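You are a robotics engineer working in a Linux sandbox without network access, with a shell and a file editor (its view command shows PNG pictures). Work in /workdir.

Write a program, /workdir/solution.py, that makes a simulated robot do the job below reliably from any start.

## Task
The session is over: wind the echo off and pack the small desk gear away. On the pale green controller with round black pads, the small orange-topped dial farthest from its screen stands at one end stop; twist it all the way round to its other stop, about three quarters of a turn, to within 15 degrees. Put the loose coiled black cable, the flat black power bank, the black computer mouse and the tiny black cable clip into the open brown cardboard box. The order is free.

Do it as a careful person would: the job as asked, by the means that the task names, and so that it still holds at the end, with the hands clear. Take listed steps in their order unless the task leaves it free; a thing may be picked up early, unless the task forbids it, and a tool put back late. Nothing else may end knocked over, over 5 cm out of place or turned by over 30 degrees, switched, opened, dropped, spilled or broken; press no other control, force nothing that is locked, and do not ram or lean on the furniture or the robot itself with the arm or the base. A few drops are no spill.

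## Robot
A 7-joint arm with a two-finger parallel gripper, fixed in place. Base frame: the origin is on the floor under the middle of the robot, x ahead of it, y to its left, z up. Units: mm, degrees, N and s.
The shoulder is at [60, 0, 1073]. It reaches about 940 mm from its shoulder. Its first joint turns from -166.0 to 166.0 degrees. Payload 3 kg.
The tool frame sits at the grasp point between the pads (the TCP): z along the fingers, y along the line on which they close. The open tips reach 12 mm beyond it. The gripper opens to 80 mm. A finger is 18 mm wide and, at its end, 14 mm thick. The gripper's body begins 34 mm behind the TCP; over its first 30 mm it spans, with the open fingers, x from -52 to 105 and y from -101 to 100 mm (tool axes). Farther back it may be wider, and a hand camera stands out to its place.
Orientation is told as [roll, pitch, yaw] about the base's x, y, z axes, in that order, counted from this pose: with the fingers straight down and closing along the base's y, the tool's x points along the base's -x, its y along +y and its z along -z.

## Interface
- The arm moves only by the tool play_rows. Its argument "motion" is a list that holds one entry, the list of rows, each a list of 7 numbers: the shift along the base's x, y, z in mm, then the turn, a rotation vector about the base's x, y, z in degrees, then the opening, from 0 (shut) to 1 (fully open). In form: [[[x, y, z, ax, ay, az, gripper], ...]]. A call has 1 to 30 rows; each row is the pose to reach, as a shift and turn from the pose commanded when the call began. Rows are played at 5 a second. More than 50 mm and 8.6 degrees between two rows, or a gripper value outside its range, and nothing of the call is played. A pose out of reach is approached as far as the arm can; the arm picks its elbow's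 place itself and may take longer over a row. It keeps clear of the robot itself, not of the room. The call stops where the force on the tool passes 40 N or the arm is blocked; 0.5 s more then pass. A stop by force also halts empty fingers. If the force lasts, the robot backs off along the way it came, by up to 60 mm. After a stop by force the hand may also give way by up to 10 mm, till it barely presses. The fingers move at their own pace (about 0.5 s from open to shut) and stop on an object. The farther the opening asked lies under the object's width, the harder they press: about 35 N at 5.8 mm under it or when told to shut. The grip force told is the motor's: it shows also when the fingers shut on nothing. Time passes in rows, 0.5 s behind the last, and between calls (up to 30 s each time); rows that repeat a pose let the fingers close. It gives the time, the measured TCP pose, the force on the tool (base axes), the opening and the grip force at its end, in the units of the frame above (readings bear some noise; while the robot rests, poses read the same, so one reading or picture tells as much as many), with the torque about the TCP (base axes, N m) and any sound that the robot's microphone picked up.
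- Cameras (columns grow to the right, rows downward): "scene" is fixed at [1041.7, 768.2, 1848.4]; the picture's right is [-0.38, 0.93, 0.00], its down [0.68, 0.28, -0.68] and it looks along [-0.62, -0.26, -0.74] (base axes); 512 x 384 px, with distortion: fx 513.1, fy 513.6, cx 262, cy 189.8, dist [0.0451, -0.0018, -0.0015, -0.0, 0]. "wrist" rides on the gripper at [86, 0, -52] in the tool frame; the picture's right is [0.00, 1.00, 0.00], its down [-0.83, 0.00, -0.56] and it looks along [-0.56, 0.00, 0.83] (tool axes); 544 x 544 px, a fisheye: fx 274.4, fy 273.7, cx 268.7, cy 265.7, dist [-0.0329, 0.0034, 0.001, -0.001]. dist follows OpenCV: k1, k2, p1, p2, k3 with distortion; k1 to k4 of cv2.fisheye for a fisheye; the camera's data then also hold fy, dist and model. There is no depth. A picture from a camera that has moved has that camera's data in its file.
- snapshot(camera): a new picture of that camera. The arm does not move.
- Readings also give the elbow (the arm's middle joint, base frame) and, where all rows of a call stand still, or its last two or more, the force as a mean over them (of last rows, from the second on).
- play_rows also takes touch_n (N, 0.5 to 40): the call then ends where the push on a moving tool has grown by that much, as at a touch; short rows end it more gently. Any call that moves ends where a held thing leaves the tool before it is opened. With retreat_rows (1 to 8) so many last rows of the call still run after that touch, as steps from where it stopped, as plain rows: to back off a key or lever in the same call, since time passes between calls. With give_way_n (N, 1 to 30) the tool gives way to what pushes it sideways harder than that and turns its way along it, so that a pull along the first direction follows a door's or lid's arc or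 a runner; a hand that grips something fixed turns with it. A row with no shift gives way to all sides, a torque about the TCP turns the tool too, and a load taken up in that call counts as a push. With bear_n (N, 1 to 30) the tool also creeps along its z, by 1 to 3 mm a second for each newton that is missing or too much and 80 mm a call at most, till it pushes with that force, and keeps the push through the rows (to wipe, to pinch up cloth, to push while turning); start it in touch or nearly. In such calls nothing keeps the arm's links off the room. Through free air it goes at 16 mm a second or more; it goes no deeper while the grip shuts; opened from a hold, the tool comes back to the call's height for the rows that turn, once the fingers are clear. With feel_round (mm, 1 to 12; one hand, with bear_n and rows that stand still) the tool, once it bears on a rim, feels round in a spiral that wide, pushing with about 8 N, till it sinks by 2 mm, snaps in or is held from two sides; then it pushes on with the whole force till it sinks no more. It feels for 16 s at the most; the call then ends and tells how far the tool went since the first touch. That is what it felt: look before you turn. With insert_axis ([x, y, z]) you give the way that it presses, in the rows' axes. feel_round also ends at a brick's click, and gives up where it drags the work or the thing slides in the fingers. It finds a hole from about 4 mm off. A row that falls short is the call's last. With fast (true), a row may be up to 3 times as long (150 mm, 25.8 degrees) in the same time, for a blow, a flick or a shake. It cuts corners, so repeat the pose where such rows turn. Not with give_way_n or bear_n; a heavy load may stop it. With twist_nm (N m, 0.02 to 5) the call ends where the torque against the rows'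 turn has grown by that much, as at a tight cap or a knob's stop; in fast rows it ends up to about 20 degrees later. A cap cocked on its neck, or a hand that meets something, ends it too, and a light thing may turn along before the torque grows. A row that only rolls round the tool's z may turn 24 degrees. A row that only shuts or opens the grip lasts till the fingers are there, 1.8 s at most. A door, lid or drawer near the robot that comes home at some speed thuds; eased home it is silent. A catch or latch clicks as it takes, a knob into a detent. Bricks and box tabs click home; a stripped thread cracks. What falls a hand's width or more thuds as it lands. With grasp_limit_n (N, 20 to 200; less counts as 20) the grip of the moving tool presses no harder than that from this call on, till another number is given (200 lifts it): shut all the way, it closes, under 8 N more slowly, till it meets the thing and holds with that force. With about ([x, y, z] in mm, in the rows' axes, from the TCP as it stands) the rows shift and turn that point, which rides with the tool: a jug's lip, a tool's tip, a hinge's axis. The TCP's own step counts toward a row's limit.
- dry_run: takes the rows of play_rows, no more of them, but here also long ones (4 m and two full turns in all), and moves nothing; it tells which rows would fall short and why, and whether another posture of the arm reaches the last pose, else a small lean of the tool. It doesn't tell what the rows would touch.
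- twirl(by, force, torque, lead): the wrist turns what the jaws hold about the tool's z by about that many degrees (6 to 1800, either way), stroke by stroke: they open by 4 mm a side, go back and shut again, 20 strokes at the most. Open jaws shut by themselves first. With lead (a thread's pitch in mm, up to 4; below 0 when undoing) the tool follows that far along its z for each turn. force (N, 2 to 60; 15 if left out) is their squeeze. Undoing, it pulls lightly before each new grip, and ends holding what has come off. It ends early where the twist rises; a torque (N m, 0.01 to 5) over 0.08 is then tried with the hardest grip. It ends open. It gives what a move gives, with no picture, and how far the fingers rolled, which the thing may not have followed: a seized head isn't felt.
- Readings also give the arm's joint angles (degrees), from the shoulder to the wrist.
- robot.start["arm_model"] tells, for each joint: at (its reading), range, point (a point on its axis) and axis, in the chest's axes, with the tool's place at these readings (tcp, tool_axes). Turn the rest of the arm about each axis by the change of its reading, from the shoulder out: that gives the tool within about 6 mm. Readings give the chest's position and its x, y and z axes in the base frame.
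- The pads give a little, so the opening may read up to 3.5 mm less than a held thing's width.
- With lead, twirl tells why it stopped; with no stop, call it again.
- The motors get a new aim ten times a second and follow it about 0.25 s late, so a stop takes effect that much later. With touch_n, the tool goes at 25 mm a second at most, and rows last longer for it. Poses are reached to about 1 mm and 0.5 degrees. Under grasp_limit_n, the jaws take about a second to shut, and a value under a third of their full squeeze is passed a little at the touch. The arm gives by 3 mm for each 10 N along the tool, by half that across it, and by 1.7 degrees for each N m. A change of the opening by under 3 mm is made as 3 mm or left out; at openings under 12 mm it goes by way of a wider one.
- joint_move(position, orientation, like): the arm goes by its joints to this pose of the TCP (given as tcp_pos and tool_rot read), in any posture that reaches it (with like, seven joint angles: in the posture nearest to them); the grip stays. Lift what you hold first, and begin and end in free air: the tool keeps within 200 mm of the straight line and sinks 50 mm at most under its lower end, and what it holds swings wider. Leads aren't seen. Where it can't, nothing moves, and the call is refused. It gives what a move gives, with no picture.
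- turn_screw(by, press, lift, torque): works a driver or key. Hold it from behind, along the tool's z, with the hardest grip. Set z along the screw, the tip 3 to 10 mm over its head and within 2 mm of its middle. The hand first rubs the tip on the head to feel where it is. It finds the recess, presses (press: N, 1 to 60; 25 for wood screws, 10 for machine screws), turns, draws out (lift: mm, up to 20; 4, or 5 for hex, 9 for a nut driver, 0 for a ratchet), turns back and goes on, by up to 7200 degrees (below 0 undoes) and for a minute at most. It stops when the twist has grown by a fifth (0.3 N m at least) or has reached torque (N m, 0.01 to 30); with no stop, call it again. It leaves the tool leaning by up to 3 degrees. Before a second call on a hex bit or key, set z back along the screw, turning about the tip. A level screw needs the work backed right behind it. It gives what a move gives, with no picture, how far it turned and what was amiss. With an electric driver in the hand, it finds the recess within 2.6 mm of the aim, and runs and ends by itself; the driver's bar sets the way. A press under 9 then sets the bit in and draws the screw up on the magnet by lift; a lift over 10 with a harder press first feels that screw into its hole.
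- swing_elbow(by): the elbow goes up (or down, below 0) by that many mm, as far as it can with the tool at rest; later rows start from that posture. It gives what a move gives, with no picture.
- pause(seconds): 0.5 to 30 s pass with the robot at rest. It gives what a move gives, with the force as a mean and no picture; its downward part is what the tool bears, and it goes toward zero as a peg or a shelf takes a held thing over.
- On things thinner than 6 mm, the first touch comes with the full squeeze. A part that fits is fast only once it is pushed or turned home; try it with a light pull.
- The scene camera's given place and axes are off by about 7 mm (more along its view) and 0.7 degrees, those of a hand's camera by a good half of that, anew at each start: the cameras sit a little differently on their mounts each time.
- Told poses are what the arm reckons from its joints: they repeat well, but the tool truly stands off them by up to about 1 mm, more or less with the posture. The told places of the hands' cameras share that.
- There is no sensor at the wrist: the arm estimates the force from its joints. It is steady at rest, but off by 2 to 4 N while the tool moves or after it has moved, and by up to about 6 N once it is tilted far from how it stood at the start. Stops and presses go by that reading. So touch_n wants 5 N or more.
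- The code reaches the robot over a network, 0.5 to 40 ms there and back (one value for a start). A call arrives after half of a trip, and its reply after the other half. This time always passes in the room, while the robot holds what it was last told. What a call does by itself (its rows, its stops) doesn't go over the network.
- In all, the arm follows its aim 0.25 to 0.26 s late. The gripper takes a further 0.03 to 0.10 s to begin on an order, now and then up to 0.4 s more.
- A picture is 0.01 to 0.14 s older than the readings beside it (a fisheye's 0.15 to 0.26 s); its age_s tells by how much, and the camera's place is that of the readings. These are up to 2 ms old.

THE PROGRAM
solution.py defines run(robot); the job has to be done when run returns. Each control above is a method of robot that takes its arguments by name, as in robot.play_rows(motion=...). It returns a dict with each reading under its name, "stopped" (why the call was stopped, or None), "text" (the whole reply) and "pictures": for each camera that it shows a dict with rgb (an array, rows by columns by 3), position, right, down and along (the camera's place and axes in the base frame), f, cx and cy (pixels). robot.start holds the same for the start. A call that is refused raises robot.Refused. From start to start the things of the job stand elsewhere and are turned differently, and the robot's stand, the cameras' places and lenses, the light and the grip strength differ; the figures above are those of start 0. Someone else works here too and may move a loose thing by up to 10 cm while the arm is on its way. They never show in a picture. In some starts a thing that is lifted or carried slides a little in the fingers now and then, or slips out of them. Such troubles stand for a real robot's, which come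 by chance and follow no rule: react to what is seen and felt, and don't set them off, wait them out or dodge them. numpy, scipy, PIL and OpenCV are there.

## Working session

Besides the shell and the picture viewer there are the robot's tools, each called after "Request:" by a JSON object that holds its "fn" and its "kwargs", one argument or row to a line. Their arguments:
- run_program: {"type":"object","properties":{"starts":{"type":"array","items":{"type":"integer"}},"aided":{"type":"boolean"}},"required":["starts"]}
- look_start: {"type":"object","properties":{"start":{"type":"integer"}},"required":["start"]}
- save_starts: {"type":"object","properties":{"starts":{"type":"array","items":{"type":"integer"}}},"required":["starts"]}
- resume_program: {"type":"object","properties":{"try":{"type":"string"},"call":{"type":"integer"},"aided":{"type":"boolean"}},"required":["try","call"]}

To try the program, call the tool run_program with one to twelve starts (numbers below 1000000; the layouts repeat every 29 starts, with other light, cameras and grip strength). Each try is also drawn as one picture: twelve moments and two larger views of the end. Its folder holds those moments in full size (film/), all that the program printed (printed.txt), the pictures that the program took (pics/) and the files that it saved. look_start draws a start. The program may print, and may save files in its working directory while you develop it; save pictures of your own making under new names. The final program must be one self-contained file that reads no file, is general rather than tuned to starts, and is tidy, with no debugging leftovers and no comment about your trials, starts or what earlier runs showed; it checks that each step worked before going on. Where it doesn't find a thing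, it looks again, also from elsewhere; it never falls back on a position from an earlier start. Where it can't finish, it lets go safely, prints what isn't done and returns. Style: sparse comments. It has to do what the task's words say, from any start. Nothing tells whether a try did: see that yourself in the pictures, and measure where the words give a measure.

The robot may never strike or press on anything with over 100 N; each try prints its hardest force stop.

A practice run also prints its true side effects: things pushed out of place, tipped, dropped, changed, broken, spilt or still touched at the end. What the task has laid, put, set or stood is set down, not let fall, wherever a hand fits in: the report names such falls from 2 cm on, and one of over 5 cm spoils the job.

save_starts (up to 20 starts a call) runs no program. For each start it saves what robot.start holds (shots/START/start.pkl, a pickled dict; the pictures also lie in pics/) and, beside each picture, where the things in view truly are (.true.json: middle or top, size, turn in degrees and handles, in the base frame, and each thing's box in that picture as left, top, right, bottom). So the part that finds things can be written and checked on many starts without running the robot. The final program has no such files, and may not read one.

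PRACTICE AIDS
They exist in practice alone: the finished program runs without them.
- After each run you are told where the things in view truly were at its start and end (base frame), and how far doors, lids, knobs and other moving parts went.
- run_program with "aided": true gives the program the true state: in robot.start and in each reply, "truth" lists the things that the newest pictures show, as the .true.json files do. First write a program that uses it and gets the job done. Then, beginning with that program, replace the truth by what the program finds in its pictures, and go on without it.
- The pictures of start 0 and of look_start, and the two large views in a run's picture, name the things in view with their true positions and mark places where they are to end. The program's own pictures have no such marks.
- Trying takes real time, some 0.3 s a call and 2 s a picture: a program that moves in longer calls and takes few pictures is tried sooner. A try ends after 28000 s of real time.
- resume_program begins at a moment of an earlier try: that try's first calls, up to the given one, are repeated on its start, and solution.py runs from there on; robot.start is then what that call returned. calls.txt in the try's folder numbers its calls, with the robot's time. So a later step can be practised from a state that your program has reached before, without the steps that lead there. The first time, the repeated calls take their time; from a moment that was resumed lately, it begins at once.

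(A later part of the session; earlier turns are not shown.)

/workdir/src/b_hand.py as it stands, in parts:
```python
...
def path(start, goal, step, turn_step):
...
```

Request:
{"fn": "run_program", "kwargs": {
  "starts": [122,123,124,125,126,127,128,129]
}}

```text
start 122: the program ran to its end; ended at 321 s after 141 calls; force stops 0; side effects: none; picture: runs/020_start122/film.png
truly, at the start (base frame, mm): pad controller echo dial middle [621.0, 326.0, 768.0], turned to 270.0 degrees (shut 0.0, open 270.0); coiled cable middle [353.0, 629.0, 747.0], turned 45.0 degrees; tape box middle [201.0, 555.0, 771.0], turned -45.0 degrees; power bank middle [292.0, 726.0, 753.0], turned 121.0 degrees; computer mouse middle [89.0, 727.0, 761.0], turned -30.0 degrees; cable clip middle [45.0, 873.0, 751.0], turned -73.0 degrees; pad controller roll pad middle [389.0, 326.0, 762.0], slid to -0.0 (shut 0.0, open 2.0); pad controller copy key middle [385.0, 292.0, 762.0], slid to -0.0 (shut 0.0, open 2.0); pad controller save key middle [370.0, 313.0, 762.0], slid to -0.0 (shut 0.0, open 2.0); pad controller mute key middle [399.0, 271.0, 762.0], slid to -0.0 (shut 0.0, open 2.0); pad controller undo key middle [355.0, 335.0, 762.0], slid to -0.0 (shut 0.0, open 2.0); pad controller pad three middle [423.0, 350.0, 762.0], slid to -0.0 (shut 0.0, open 2.0); pad controller seq key middle [414.0, 250.0, 762.0], slid to -0.0 (shut 0.0, open 2.0); pad controller play key middle [340.0, 356.0, 762.0], slid to -0.0 (shut 0.0, open 2.0); pad controller pad four middle [452.0, 309.0, 762.0], slid to -0.0 (shut 0.0, open 2.0); pad controller pad two middle [395.0, 391.0, 762.0], slid to -0.0 (shut 0.0, open 2.0)
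truly, at the end (base frame, mm): pad controller echo dial middle [621.0, 326.0, 768.0], turned to 0.0 degrees (shut 0.0, open 270.0); coiled cable middle [180.0, 574.0, 751.0], turned -13.0 degrees; tape box middle [203.0, 553.0, 771.0], turned -45.0 degrees; power bank middle [181.0, 574.0, 771.0], turned 45.0 degrees; computer mouse middle [247.0, 505.0, 765.0], turned -43.0 degrees; cable clip middle [234.0, 579.0, 763.0], turned -136.0 degrees; charging pad middle [150.0, 857.0, 745.0], turned -45.0 degrees; computer mouse scroll wheel middle [264.0, 526.0, 771.0], turned to -0.0 degrees (shut 0.0, open 360.0); computer keyboard right key middle [-49.0, 849.0, 747.0], slid to -0.0 (shut 0.0, open 2.0); computer keyboard up key middle [-37.0, 867.0, 748.0], slid to -0.0 (shut 0.0, open 2.0); midi keyboard middle a key middle [351.0, 894.0, 794.0], turned to -0.0 degrees (shut 0.0, open 3.0); midi keyboard middle g key middle [334.0, 911.0, 794.0], turned to -0.0 degrees (shut 0.0, open 3.0); computer keyboard close bracket key middle [-14.0, 902.0, 751.0], slid to -0.0 (shut 0.0, open 2.0); midi keyboard high d key middle [397.0, 841.0, 794.0], turned to -0.0 degrees (shut 0.0, open 3.0); computer keyboard enter key middle [-34.0, 890.0, 750.0], slid to -0.0 (shut 0.0, open 2.0); midi keyboard middle b key middle [373.0, 881.0, 794.0], turned to -0.0 degrees (shut 0.0, open 3.0)
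truly, parts that move: pad controller echo dial turns from 0 (shut) to 270 (open) degrees: 270 at the start, -0 to 270 on the way, 0 at the end; pad controller roll pad slides from 0 (shut) to 2 (open) mm: -0 at the start, -0 to -0 on the way, -0 at the end; pad controller copy key slides from 0 (shut) to 2 (open) mm: -0 at the start, -0 to -0 on the way, -0 at the end; pad controller save key slides from 0 (shut) to 2 (open) mm: -0 at the start, -0 to -0 on the way, -0 at the end; pad controller mute key slides from 0 (shut) to 2 (open) mm: -0 at the start, -0 to -0 on the way, -0 at the end; pad controller undo key slides from 0 (shut) to 2 (open) mm: -0 at the start, -0 to -0 on the way, -0 at the end; pad controller pad three slides from 0 (shut) to 2 (open) mm: -0 at the start, -0 to -0 on the way, -0 at the end; pad controller seq key slides from 0 (shut) to 2 (open) mm: -0 at the start, -0 to -0 on the way, -0 at the end

start 123: the program ran to its end; ended at 325 s after 138 calls; force stops 0; side effects: none; picture: runs/020_start123/film.png
truly, at the start (base frame, mm): pad controller echo dial middle [656.0, 290.0, 768.0], turned to 270.0 degrees (shut 0.0, open 270.0); coiled cable middle [375.0, 564.0, 747.0], turned 129.0 degrees; tape box middle [240.0, 508.0, 771.0], turned -36.0 degrees; power bank middle [235.0, 687.0, 753.0], turned 47.0 degrees; computer mouse middle [70.0, 633.0, 761.0], turned 45.0 degrees; cable clip middle [260.0, 745.0, 751.0], turned -12.0 degrees; computer mouse scroll wheel middle [48.0, 651.0, 767.0], turned to -0.0 degrees (shut 0.0, open 360.0); pad controller rec key middle [345.0, 363.0, 762.0], slid to -0.0 (shut 0.0, open 2.0); pad controller stop key middle [360.0, 342.0, 762.0], slid to -0.0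 (shut 0.0, open 2.0); pad controller pad one middle [402.0, 396.0, 762.0], slid to -0.0 (shut 0.0, open 2.0)
truly, at the end (base frame, mm): pad controller echo dial middle [656.0, 291.0, 768.0], turned to 0.0 degrees (shut 0.0, open 270.0); coiled cable middle [262.0, 497.0, 751.0], turned -10.0 degrees; tape box middle [240.0, 508.0, 771.0], turned -36.0 degrees; power bank middle [263.0, 488.0, 771.0], turned 55.0 degrees; computer mouse middle [188.0, 549.0, 765.0], turned -36.0 degrees; cable clip middle [262.0, 545.0, 755.0], turned 55.0 degrees; computer mouse scroll wheel middle [202.0, 573.0, 771.0], turned to -0.0 degrees (shut 0.0, open 360.0); charging pad middle [185.0, 822.0, 745.0], turned -45.0 degrees; midi keyboard middle a key middle [387.0, 859.0, 794.0], turned to -0.0 degrees (shut 0.0, open 3.0); midi keyboard middle g key middle [370.0, 875.0, 794.0], turned to -0.0 degrees (shut 0.0, open 3.0); midi keyboard high d key middle [433.0, 805.0, 794.0], turned to -0.0 degrees (shut 0.0, open 3.0); midi keyboard middle b key middle [409.0, 846.0, 794.0], turned to -0.0 degrees (shut 0.0, open 3.0); midi keyboard middle f key middle [357.0, 898.0, 794.0], turned to -0.0 degrees (shut 0.0, open 3.0); midi keyboard middle d key middle [317.0, 922.0, 794.0], turned to -0.0 degrees (shut 0.0, open 3.0); midi keyboard high c key middle [424.0, 832.0, 794.0], turned to -0.0 degrees (shut 0.0, open 3.0); midi keyboard middle e key middle [343.0, 912.0, 794.0], turned to -0.0 degrees (shut 0.0, open 3.0)
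truly, parts that move: pad controller echo dial turns from 0 (shut) to 270 (open) degrees: 270 at the start, -0 to 270 on the way, 0 at the end; computer mouse scroll wheel turns from 0 (shut) to 360 (open) degrees: -0 at the start, -0 to -0 on the way, -0 at the end; pad controller rec key slides from 0 (shut) to 2 (open) mm: -0 at the start, -0 to -0 on the way, -0 at the end; pad controller stop key slides from 0 (shut) to 2 (open) mm: -0 at the start, -0 to -0 on the way, -0 at the end; pad controller pad one slides from 0 (shut) to 2 (open) mm: -0 at the start, -0 to -0 on the way, -0 at the end; pad controller pad thirteen slides from 0 (shut) to 2 (open) mm: -0 at the start, -0 to -0 on the way, -0 at the end; pad controller pad seven slides from 0 (shut) to 2 (open) mm: -0 at the start, -0 to -0 on the way, -0 at the end; pad controller pad eight slides from 0 (shut) to 2 (open) mm: -0 at the start, -0 to -0 on the way, -0 at the end

start 124: the program ran to its end; ended at 290 s after 130 calls; force stops 0; side effects: none; picture: runs/020_start124/film.png
truly, at the start (base frame, mm): pad controller echo dial middle [586.0, 290.0, 768.0], turned to 270.0 degrees (shut 0.0, open 270.0); coiled cable middle [322.0, 566.0, 747.0], turned -137.0 degrees; tape box middle [166.0, 520.0, 771.0], turned -45.0 degrees; power bank middle [276.0, 650.0, 753.0], turned -31.0 degrees; computer mouse middle [-2.0, 672.0, 761.0], turned -147.0 degrees; cable clip middle [23.0, 764.0, 751.0], turned -93.0 degrees; computer mouse scroll wheel middle [15.0, 651.0, 767.0], turned to -0.0 degrees (shut 0.0, open 360.0); pad controller rec key middle [275.0, 363.0, 762.0], slid to -0.0 (shut 0.0, open 2.0); pad controller stop key middle [290.0, 342.0, 762.0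], slid to -0.0 (shut 0.0, open 2.0); pad controller play key middle [305.0, 321.0, 762.0], slid to -0.0 (shut 0.0, open 2.0)
truly, at the end (base frame, mm): pad controller echo dial middle [586.0, 290.0, 768.0], turned to 0.0 degrees (shut 0.0, open 270.0); coiled cable middle [151.0, 533.0, 751.0], turned 160.0 degrees; tape box middle [168.0, 518.0, 771.0], turned -45.0 degrees; power bank middle [145.0, 538.0, 771.0], turned -135.0 degrees; computer mouse middle [212.0, 469.0, 765.0], turned 134.0 degrees; cable clip middle [190.0, 551.0, 769.0], turned -136.0 degrees; charging pad middle [115.0, 822.0, 745.0], turned -45.0 degrees; midi keyboard middle g key middle [299.0, 875.0, 794.0], turned to -0.0 degrees (shut 0.0, open 3.0); midi keyboard middle a key middle [316.0, 859.0, 794.0], turned to -0.0 degrees (shut 0.0, open 3.0); computer keyboard up key middle [-72.0, 831.0, 748.0], slid to -0.0 (shut 0.0, open 2.0); midi keyboard middle d key middle [246.0, 922.0, 794.0], turned to -0.0 degrees (shut 0.0, open 3.0); computer keyboard right key middle [-84.0, 814.0, 747.0], slid to -0.0 (shut 0.0, open 2.0); computer keyboard close bracket key middle [-49.0, 867.0, 751.0], slid to -0.0 (shut 0.0, open 2.0); midi keyboard middle f key middle [286.0, 898.0, 794.0], turned to -0.0 degrees (shut 0.0, open 3.0); computer keyboard delete key middle [-37.0, 884.0, 753.0], slid to -0.0 (shut 0.0, open 2.0); midi keyboard middle e key middle [272.0, 912.0, 794.0], turned to -0.0 degrees (shut 0.0, open 3.0)
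truly, parts that move: pad controller echo dial turns from 0 (shut) to 270 (open) degrees: 270 at the start, -0 to 270 on the way, 0 at the end; computer mouse scroll wheel turns from 0 (shut) to 360 (open) degrees: -0 at the start, -0 to -0 on the way, 0 at the end; pad controller rec key slides from 0 (shut) to 2 (open) mm: -0 at the start, -0 to -0 on the way, -0 at the end; pad controller stop key slides from 0 (shut) to 2 (open) mm: -0 at the start, -0 to -0 on the way, -0 at the end; pad controller play key slides from 0 (shut) to 2 (open) mm: -0 at the start, -0 to -0 on the way, -0 at the end; pad controller pad thirteen slides from 0 (shut) to 2 (open) mm: -0 at the start, -0 to -0 on the way, -0 at the end; pad controller pad eight slides from 0 (shut) to 2 (open) mm: -0 at the start, -0 to -0 on the way, -0 at the end; pad controller pad fourteen slides from 0 (shut) to 2 (open) mm: -0 at the start, -0 to -0 on the way, -0 at the end

start 125: the program ran to its end; ended at 320 s after 142 calls; force stops 0; side effects: none; picture: runs/020_start125/film.png
truly, at the start (base frame, mm): pad controller echo dial middle [586.0, 290.0, 768.0], turned to 270.0 degrees (shut 0.0, open 270.0); coiled cable middle [311.0, 601.0, 747.0], turned 105.0 degrees; tape box middle [166.0, 520.0, 771.0], turned -45.0 degrees; power bank middle [251.0, 715.0, 753.0], turned 129.0 degrees; computer mouse middle [54.0, 696.0, 761.0], turned 81.0 degrees; cable clip middle [371.0, 655.0, 751.0], turned -58.0 degrees; pad controller pad six middle [383.0, 402.0, 762.0], slid to -0.0 (shut 0.0, open 2.0); pad controller pad eleven middle [406.0, 449.0, 762.0], slid to -0.0 (shut 0.0, open 2.0); pad controller pad one middle [331.0, 396.0, 762.0], slid to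 -0.0 (shut 0.0, open 2.0); pad controller pad twelve middle [435.0, 408.0, 762.0], slid to -0.0 (shut 0.0, open 2.0); pad controller pad seven middle [412.0, 361.0, 762.0], slid to -0.0 (shut 0.0, open 2.0); pad controller pad two middle [360.0, 355.0, 762.0], slid to -0.0 (shut 0.0, open 2.0); pad controller pad thirteen middle [464.0, 367.0, 762.0], slid to -0.0 (shut 0.0, open 2.0); pad controller pad three middle [388.0, 314.0, 762.0], slid to -0.0 (shut 0.0, open 2.0); pad controller pad eight middle [440.0, 320.0, 762.0], slid to -0.0 (shut 0.0, open 2.0); pad controller stop key middle [290.0, 342.0, 762.0], slid to -0.0 (shut 0.0, open 2.0)
truly, at the end (base frame, mm): pad controller echo dial middle [586.0, 291.0, 768.0], turned to 0.0 degrees (shut 0.0, open 270.0); coiled cable middle [150.0, 530.0, 751.0], turned 97.0 degrees; tape box middle [168.0, 518.0, 771.0], turned -45.0 degrees; power bank middle [147.0, 539.0, 771.0], turned 45.0 degrees; computer mouse middle [213.0, 468.0, 765.0], turned 136.0 degrees; cable clip middle [134.0, 493.0, 769.0], turned -45.0 degrees; charging pad middle [115.0, 822.0, 745.0], turned -45.0 degrees; midi keyboard middle g key middle [299.0, 875.0, 794.0], turned to -0.0 degrees (shut 0.0, open 3.0); midi keyboard middle a key middle [316.0, 859.0, 794.0], turned to -0.0 degrees (shut 0.0, open 3.0); midi keyboard middle d key middle [246.0, 922.0, 794.0], turned to -0.0 degrees (shut 0.0, open 3.0); computer keyboard up key middle [-72.0, 831.0, 748.0], slid to -0.0 (shut 0.0, open 2.0); computer keyboard right key middle [-84.0, 814.0, 747.0], slid to -0.0 (shut 0.0, open 2.0); midi keyboard middle f key middle [286.0, 898.0, 794.0], turned to -0.0 degrees (shut 0.0, open 3.0); computer keyboard close bracket key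 middle [-49.0, 867.0, 751.0], slid to -0.0 (shut 0.0, open 2.0); midi keyboard middle e key middle [272.0, 912.0, 794.0], turned to -0.0 degrees (shut 0.0, open 3.0); computer keyboard delete key middle [-37.0, 884.0, 753.0], slid to -0.0 (shut 0.0, open 2.0)
truly, parts that move: pad controller echo dial turns from 0 (shut) to 270 (open) degrees: 270 at the start, -0 to 270 on the way, 0 at the end; pad controller pad six slides from 0 (shut) to 2 (open) mm: -0 at the start, -0 to -0 on the way, -0 at the end; pad controller pad eleven slides from 0 (shut) to 2 (open) mm: -0 at the start, -0 to -0 on the way, -0 at the end; pad controller pad one slides from 0 (shut) to 2 (open) mm: -0 at the start, -0 to -0 on the way, -0 at the end; pad controller pad twelve slides from 0 (shut) to 2 (open) mm: -0 at the start, -0 to -0 on the way, -0 at the end; pad controller pad seven slides from 0 (shut) to 2 (open) mm: -0 at the start, -0 to -0 on the way, -0 at the end; pad controller pad two slides from 0 (shut) to 2 (open) mm: -0 at the start, -0 to -0 on the way, -0 at the end; pad controller pad thirteen slides from 0 (shut) to 2 (open) mm: -0 at the start, -0 to -0 on the way, -0 at the end

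start 126: the program ran to its end; ended at 320 s after 144 calls; force stops 0; side effects: none; picture: runs/020_start126/film.png
truly, at the start (base frame, mm): pad controller echo dial middle [586.0, 361.0, 768.0], turned to 270.0 degrees (shut 0.0, open 270.0); coiled cable middle [318.0, 664.0, 747.0], turned 45.0 degrees; tape box middle [166.0, 591.0, 771.0], turned -45.0 degrees; power bank middle [242.0, 750.0, 753.0], turned -86.0 degrees; computer mouse middle [38.0, 798.0, 761.0], turned 61.0 degrees; cable clip middle [122.0, 733.0, 751.0], turned -86.0 degrees; pad controller mute key middle [364.0, 306.0, 762.0], slid to -0.0 (shut 0.0, open 2.0); pad controller copy key middle [349.0, 327.0, 762.0], slid to -0.0 (shut 0.0, open 2.0); pad controller seq key middle [379.0, 285.0, 762.0], slid to -0.0 (shut 0.0, open 2.0); pad controller save key middle [334.0, 349.0, 762.0], slid to -0.0 (shut 0.0, open 2.0); pad controller roll pad middle [354.0, 361.0, 762.0], slid to -0.0 (shut 0.0, open 2.0); pad controller track key middle [394.0, 264.0, 762.0], slid to -0.0 (shut 0.0, open 2.0); pad controller pad four middle [417.0, 344.0, 762.0], slid to -0.0 (shut 0.0, open 2.0); pad controller undo key middle [319.0, 370.0, 762.0], slid to -0.0 (shut 0.0, open 2.0); pad controller pad three middle [388.0, 385.0, 762.0], slid to -0.0 (shut 0.0, open 2.0); pad controller pad five middle [445.0, 303.0, 762.0], slid to -0.0 (shut 0.0, open 2.0)
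truly, at the end (base frame, mm): pad controller echo dial middle [585.0, 361.0, 768.0], turned to -0.0 degrees (shut 0.0, open 270.0); coiled cable middle [181.0, 570.0, 751.0], turned -13.0 degrees; tape box middle [166.0, 591.0, 771.0], turned -45.0 degrees; power bank middle [188.0, 569.0, 771.0], turned -135.0 degrees; computer mouse middle [119.0, 636.0, 765.0], turned 135.0 degrees; cable clip middle [231.0, 588.0, 760.0], turned 42.0 degrees; computer mouse scroll wheel middle [101.0, 615.0, 771.0], turned to -0.0 degrees (shut 0.0, open 360.0); charging pad middle [114.0, 892.0, 745.0], turned -45.0 degrees; computer keyboard right key middle [-84.0, 885.0, 747.0], slid to -0.0 (shut 0.0, open 2.0); computer keyboard up key middle [-73.0, 902.0, 748.0], slid to -0.0 (shut 0.0, open 2.0); computer keyboard close bracket key middle [-49.0, 937.0, 751.0], slid to -0.0 (shut 0.0, open 2.0); computer keyboard enter key middle [-70.0, 926.0, 750.0], slid to -0.0 (shut 0.0, open 2.0); computer keyboard down key middle [-102.0, 897.0, 747.0], slid to -0.0 (shut 0.0, open 2.0); computer keyboard slash key middle [-91.0, 914.0, 748.0], slid to -0.0 (shut 0.0, open 2.0); computer keyboard delete key middle [-37.0, 955.0, 753.0], slid to -0.0 (shut 0.0, open 2.0); midi keyboard middle a key middle [315.0, 929.0, 794.0], turned to -0.0 degrees (shut 0.0, open 3.0)
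truly, parts that move: pad controller echo dial turns from 0 (shut) to 270 (open) degrees: 270 at the start, -0 to 270 on the way, -0 at the end; pad controller mute key slides from 0 (shut) to 2 (open) mm: -0 at the start, -0 to -0 on the way, -0 at the end; pad controller copy key slides from 0 (shut) to 2 (open) mm: -0 at the start, -0 to -0 on the way, -0 at the end; pad controller seq key slides from 0 (shut) to 2 (open) mm: -0 at the start, -0 to -0 on the way, -0 at the end; pad controller save key slides from 0 (shut) to 2 (open) mm: -0 at the start, -0 to -0 on the way, -0 at the end; pad controller roll pad slides from 0 (shut) to 2 (open) mm: -0 at the start, -0 to -0 on the way, -0 at the end; pad controller track key slides from 0 (shut) to 2 (open) mm: -0 at the start, -0 to -0 on the way, -0 at the end; pad controller pad four slides from 0 (shut) to 2 (open) mm: -0 at the start, -0 to -0 on the way, -0 at the end

start 127: the program ran to its end; ended at 319 s after 139 calls; force stops 0; side effects: none; picture: runs/020_start127/film.png
truly, at the start (base frame, mm): pad controller echo dial middle [586.0, 290.0, 768.0], turned to 270.0 degrees (shut 0.0, open 270.0); coiled cable middle [318.0, 594.0, 747.0], turned 45.0 degrees; tape box middle [166.0, 520.0, 771.0], turned -45.0 degrees; power bank middle [202.0, 690.0, 753.0], turned 162.0 degrees; computer mouse middle [45.0, 712.0, 761.0], turned -72.0 degrees; cable clip middle [35.0, 879.0, 751.0], turned -6.0 degrees; pad controller stop key middle [290.0, 342.0, 762.0], slid to -0.0 (shut 0.0, open 2.0); pad controller pad one middle [331.0, 396.0, 762.0], slid to -0.0 (shut 0.0, open 2.0); pad controller pad two middle [360.0, 355.0, 762.0], slid to -0.0 (shut 0.0, open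 2.0); pad controller roll pad middle [354.0, 290.0, 762.0], slid to -0.0 (shut 0.0, open 2.0)
truly, at the end (base frame, mm): pad controller echo dial middle [586.0, 290.0, 768.0], turned to -0.0 degrees (shut 0.0, open 270.0); coiled cable middle [145.0, 537.0, 751.0], turned -12.0 degrees; tape box middle [168.0, 518.0, 771.0], turned -45.0 degrees; power bank middle [146.0, 539.0, 771.0], turned 45.0 degrees; computer mouse middle [216.0, 472.0, 765.0], turned -46.0 degrees; cable clip middle [201.0, 552.0, 760.0], turned -30.0 degrees; charging pad middle [115.0, 822.0, 745.0], turned -45.0 degrees; computer mouse scroll wheel middle [233.0, 493.0, 771.0], turned to -0.0 degrees (shut 0.0, open 360.0); midi keyboard middle g key middle [299.0, 875.0, 794.0], turned to -0.0 degrees (shut 0.0, open 3.0); midi keyboard middle a key middle [316.0, 859.0, 794.0], turned to -0.0 degrees (shut 0.0, open 3.0); computer keyboard up key middle [-72.0, 831.0, 748.0], slid to -0.0 (shut 0.0, open 2.0); midi keyboard middle d key middle [246.0, 922.0, 794.0], turned to -0.0 degrees (shut 0.0, open 3.0); computer keyboard right key middle [-84.0, 814.0, 747.0], slid to -0.0 (shut 0.0, open 2.0); computer keyboard close bracket key middle [-49.0, 867.0, 751.0], slid to -0.0 (shut 0.0, open 2.0); midi keyboard middle f key middle [286.0, 898.0, 794.0], turned to -0.0 degrees (shut 0.0, open 3.0); computer keyboard delete key middle [-37.0, 884.0, 753.0], slid to -0.0 (shut 0.0, open 2.0)
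truly, parts that move: pad controller echo dial turns from 0 (shut) to 270 (open) degrees: 270 at the start, -0 to 270 on the way, -0 at the end; pad controller stop key slides from 0 (shut) to 2 (open) mm: -0 at the start, -0 to -0 on the way, -0 at the end; pad controller pad one slides from 0 (shut) to 2 (open) mm: -0 at the start, -0 to -0 on the way, -0 at the end; pad controller pad two slides from 0 (shut) to 2 (open) mm: -0 at the start, -0 to -0 on the way, -0 at the end; pad controller roll pad slides from 0 (shut) to 2 (open) mm: -0 at the start, -0 to -0 on the way, -0 at the end; pad controller pad thirteen slides from 0 (shut) to 2 (open) mm: -0 at the start, -0 to -0 on the way, -0 at the end; pad controller pad eight slides from 0 (shut) to 2 (open) mm: -0 at the start, -0 to -0 on the way, -0 at the end; pad controller pad seven slides from 0 (shut) to 2 (open) mm: -0 at the start, -0 to -0 on the way, -0 at the end

start 128: the program ran to its end; ended at 289 s after 134 calls; force stops 0; side effects: none; picture: runs/020_start128/film.png
truly, at the start (base frame, mm): pad controller echo dial middle [621.0, 255.0, 768.0], turned to 270.0 degrees (shut 0.0, open 270.0); coiled cable middle [364.0, 520.0, 747.0], turned -133.0 degrees; tape box middle [201.0, 484.0, 771.0], turned -45.0 degrees; power bank middle [293.0, 629.0, 753.0], turned -78.0 degrees; computer mouse middle [33.0, 630.0, 761.0], turned 115.0 degrees; cable clip middle [266.0, 777.0, 751.0], turned 67.0 degrees; pad controller rec key middle [310.0, 328.0, 762.0], slid to -0.0 (shut 0.0, open 2.0); pad controller stop key middle [325.0, 307.0, 762.0], slid to -0.0 (shut 0.0, open 2.0); pad controller play key middle [340.0, 285.0, 762.0], slid to -0.0 (shut 0.0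, open 2.0); pad controller undo key middle [355.0, 264.0, 762.0], slid to -0.0 (shut 0.0, open 2.0); pad controller pad one middle [366.0, 361.0, 762.0], slid to -0.0 (shut 0.0, open 2.0); pad controller save key middle [370.0, 243.0, 762.0], slid to -0.0 (shut 0.0, open 2.0); pad controller pad two middle [395.0, 320.0, 762.0], slid to -0.0 (shut 0.0, open 2.0); pad controller roll pad middle [389.0, 255.0, 762.0], slid to -0.0 (shut 0.0, open 2.0); pad controller copy key middle [385.0, 221.0, 762.0], slid to -0.0 (shut 0.0, open 2.0); pad controller pad three middle [423.0, 279.0, 762.0], slid to -0.0 (shut 0.0, open 2.0)
truly, at the end (base frame, mm): pad controller echo dial middle [621.0, 255.0, 768.0], turned to -0.0 degrees (shut 0.0, open 270.0); coiled cable middle [187.0, 500.0, 751.0], turned 163.0 degrees; tape box middle [203.0, 483.0, 771.0], turned -45.0 degrees; power bank middle [181.0, 504.0, 771.0], turned -135.0 degrees; computer mouse middle [247.0, 434.0, 765.0], turned 135.0 degrees; cable clip middle [231.0, 509.0, 769.0], turned 48.0 degrees; charging pad middle [150.0, 786.0, 745.0], turned -45.0 degrees; midi keyboard middle g key middle [334.0, 840.0, 794.0], turned to -0.0 degrees (shut 0.0, open 3.0); midi keyboard middle a key middle [351.0, 823.0, 794.0], turned to -0.0 degrees (shut 0.0, open 3.0); midi keyboard middle d key middle [281.0, 886.0, 794.0], turned to -0.0 degrees (shut 0.0, open 3.0); midi keyboard middle f key middle [321.0, 863.0, 794.0], turned to -0.0 degrees (shut 0.0, open 3.0); midi keyboard middle e key middle [307.0, 877.0, 794.0], turned to -0.0 degrees (shut 0.0, open 3.0); midi keyboard middle b key middle [373.0, 811.0, 794.0], turned to -0.0 degrees (shut 0.0, open 3.0); midi keyboard high d key middle [397.0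, 770.0, 794.0], turned to -0.0 degrees (shut 0.0, open 3.0); midi keyboard high c key middle [388.0, 796.0, 794.0], turned to -0.0 degrees (shut 0.0, open 3.0); midi keyboard middle c key middle [272.0, 913.0, 794.0], turned to -0.0 degrees (shut 0.0, open 3.0)
truly, parts that move: pad controller echo dial turns from 0 (shut) to 270 (open) degrees: 270 at the start, -0 to 270 on the way, -0 at the end; pad controller rec key slides from 0 (shut) to 2 (open) mm: -0 at the start, -0 to -0 on the way, -0 at the end; pad controller stop key slides from 0 (shut) to 2 (open) mm: -0 at the start, -0 to -0 on the way, -0 at the end; pad controller play key slides from 0 (shut) to 2 (open) mm: -0 at the start, -0 to -0 on the way, -0 at the end; pad controller undo key slides from 0 (shut) to 2 (open) mm: -0 at the start, -0 to -0 on the way, -0 at the end; pad controller pad one slides from 0 (shut) to 2 (open) mm: -0 at the start, -0 to -0 on the way, -0 at the end; pad controller save key slides from 0 (shut) to 2 (open) mm: -0 at the start, -0 to -0 on the way, -0 at the end; pad controller pad two slides from 0 (shut) to 2 (open) mm: -0 at the start, -0 to -0 on the way, -0 at the end

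start 129: the program ran to its end; ended at 317 s after 142 calls; force stops 0; side effects: none; picture: runs/020_start129/film.png
truly, at the start (base frame, mm): pad controller echo dial middle [586.0, 220.0, 768.0], turned to 270.0 degrees (shut 0.0, open 270.0); coiled cable middle [298.0, 516.0, 747.0], turned 127.0 degrees; tape box middle [166.0, 449.0, 771.0], turned -45.0 degrees; power bank middle [245.0, 651.0, 753.0], turned -66.0 degrees; computer mouse middle [10.0, 602.0, 761.0], turned -76.0 degrees; cable clip middle [182.0, 805.0, 751.0], turned -32.0 degrees; computer mouse scroll wheel middle [36.0, 611.0, 767.0], turned to -0.0 degrees (shut 0.0, open 360.0)
truly, at the end (base frame, mm): pad controller echo dial middle [585.0, 219.0, 768.0], turned to 0.0 degrees (shut 0.0, open 270.0); coiled cable middle [190.0, 423.0, 751.0], turned 96.0 degrees; tape box middle [166.0, 449.0, 771.0], turned -45.0 degrees; power bank middle [187.0, 426.0, 771.0], turned 45.0 degrees; computer mouse middle [121.0, 496.0, 765.0], turned -46.0 degrees; cable clip middle [199.0, 470.0, 763.0], turned -42.0 degrees; charging pad middle [115.0, 751.0, 745.0], turned -45.0 degrees; midi keyboard middle d key middle [246.0, 851.0, 794.0], turned to -0.0 degrees (shut 0.0, open 3.0); computer mouse scroll wheel middle [139.0, 516.0, 771.0], turned to 0.0 degrees (shut 0.0, open 360.0); midi keyboard middle g key middle [299.0, 804.0, 794.0], turned to -0.0 degrees (shut 0.0, open 3.0); midi keyboard middle e key middle [272.0, 842.0, 794.0], turned to -0.0 degrees (shut 0.0, open 3.0); midi keyboard middle f key middle [286.0, 827.0, 794.0], turned to -0.0 degrees (shut 0.0, open 3.0); midi keyboard middle a key middle [316.0, 788.0, 794.0], turned to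 -0.0 degrees (shut 0.0, open 3.0); midi keyboard middle c key middle [237.0, 877.0, 794.0], turned to -0.0 degrees (shut 0.0, open 3.0); midi keyboard tenor b key middle [222.0, 891.0, 794.0], turned to -0.0 degrees (shut 0.0, open 3.0); midi keyboard tenor a key middle [200.0, 904.0, 794.0], turned to -0.0 degrees (shut 0.0, open 3.0)
truly, parts that move: pad controller echo dial turns from 0 (shut) to 270 (open) degrees: 270 at the start, -0 to 270 on the way, 0 at the end; computer mouse scroll wheel turns from 0 (shut) to 360 (open) degrees: -0 at the start, -0 to -0 on the way, 0 at the end; pad controller pad eight slides from 0 (shut) to 2 (open) mm: -0 at the start, -0 to -0 on the way, -0 at the end; pad controller pad thirteen slides from 0 (shut) to 2 (open) mm: -0 at the start, -0 to -0 on the way, -0 at the end; pad controller pad seven slides from 0 (shut) to 2 (open) mm: -0 at the start, -0 to -0 on the way, -0 at the end; pad controller pad fourteen slides from 0 (shut) to 2 (open) mm: -0 at the start, -0 to -0 on the way, -0 at the end; pad controller pad three slides from 0 (shut) to 2 (open) mm: -0 at the start, -0 to -0 on the way, -0 at the end; pad controller pad nine slides from 0 (shut) to 2 (open) mm: -0 at the start, -0 to -0 on the way, -0 at the end
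```

```bash
cd /workdir && cat > inbox.py <<'EOF'
import numpy as np
def chk(n,box,yaw,*pts):
    a=np.radians(yaw); R=np.array([[np.cos(a),np.sin(a)],[-np.sin(a),np.cos(a)]])
    q=[np.r_[R@(np.array(p[:2])-box),p[2]] for p in pts]
    print(n,all(abs(x)<96 and abs(y)<61 and z<790 for x,y,z in q),np.round(q).astype(int).tolist())
EOF
python - <<'EOF'
import sys; sys.path.insert(0,'/workdir')
from inbox import chk
chk(116,(131,555),-45,(147,540,751),(152,534,771),(86,604,765),(200,557,758))
chk(117,(202,484),-45,(226,461,751),(224,463,771),(154,528,765),(204,423,769))
chk(118,(169,447),-45,(156,466,751),(146,467,771),(212,398,765),(172,514,760))
chk(120,(485,298),-90,(483,332,751),(477,328,771),(481,233,765),(515,338,755))
chk(121,(201,555),-45,(172,579,751),(178,575,771),(243,506,765),(175,524,755))
chk(122,(203,553),-45,(180,574,751),(181,574,771),(247,505,765),(234,579,763))
chk(123,(240,508),-36,(262,497,751),(263,488,771),(188,549,765),(262,545,755))
chk(124,(168,518),-45,(151,533,751),(145,538,771),(212,469,765),(190,551,769))
chk(125,(168,518),-45,(150,530,751),(147,539,771),(213,468,765),(134,493,769))
chk(126,(166,591),-45,(181,570,751),(188,569,771),(119,636,765),(231,588,760))
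chk(127,(168,518),-45,(145,537,751),(146,539,771),(216,472,765),(201,552,760))
chk(128,(203,483),-45,(187,500,751),(181,504,771),(247,434,765),(231,509,769))
chk(129,(166,449),-45,(190,423,751),(187,426,771),(121,496,765),(199,470,763))
EOF
```

```text
116 True [[22, 1, 751], [30, 0, 771], [-66, 3, 765], [47, 50, 758]]
117 True [[33, 1, 751], [30, 1, 771], [-65, -3, 765], [45, -42, 769]]
118 True [[-23, 4, 751], [-30, -2, 771], [65, -4, 765], [-45, 49, 760]]
120 True [[-34, -2, 751], [-30, -8, 771], [65, -4, 765], [-40, 30, 755]]
121 True [[-37, -4, 751], [-30, -2, 771], [64, -5, 765], [4, -40, 755]]
122 True [[-31, -1, 751], [-30, -1, 771], [65, -3, 765], [4, 40, 763]]
123 True [[24, 4, 751], [30, -3, 771], [-66, 3, 765], [-4, 43, 755]]
124 True [[-23, -1, 751], [-30, -2, 771], [66, -4, 765], [-8, 39, 769]]
125 True [[-21, -4, 751], [-30, 0, 771], [67, -4, 765], [-6, -42, 769]]
126 True [[25, -4, 751], [31, 0, 771], [-65, -1, 765], [48, 44, 760]]
127 True [[-30, -3, 751], [-30, -1, 771], [66, 1, 765], [-1, 47, 760]]
128 True [[-23, 1, 751], [-30, -1, 771], [66, -4, 765], [1, 38, 769]]
129 True [[35, -1, 751], [31, -1, 771], [-65, 1, 765], [8, 38, 763]]
```

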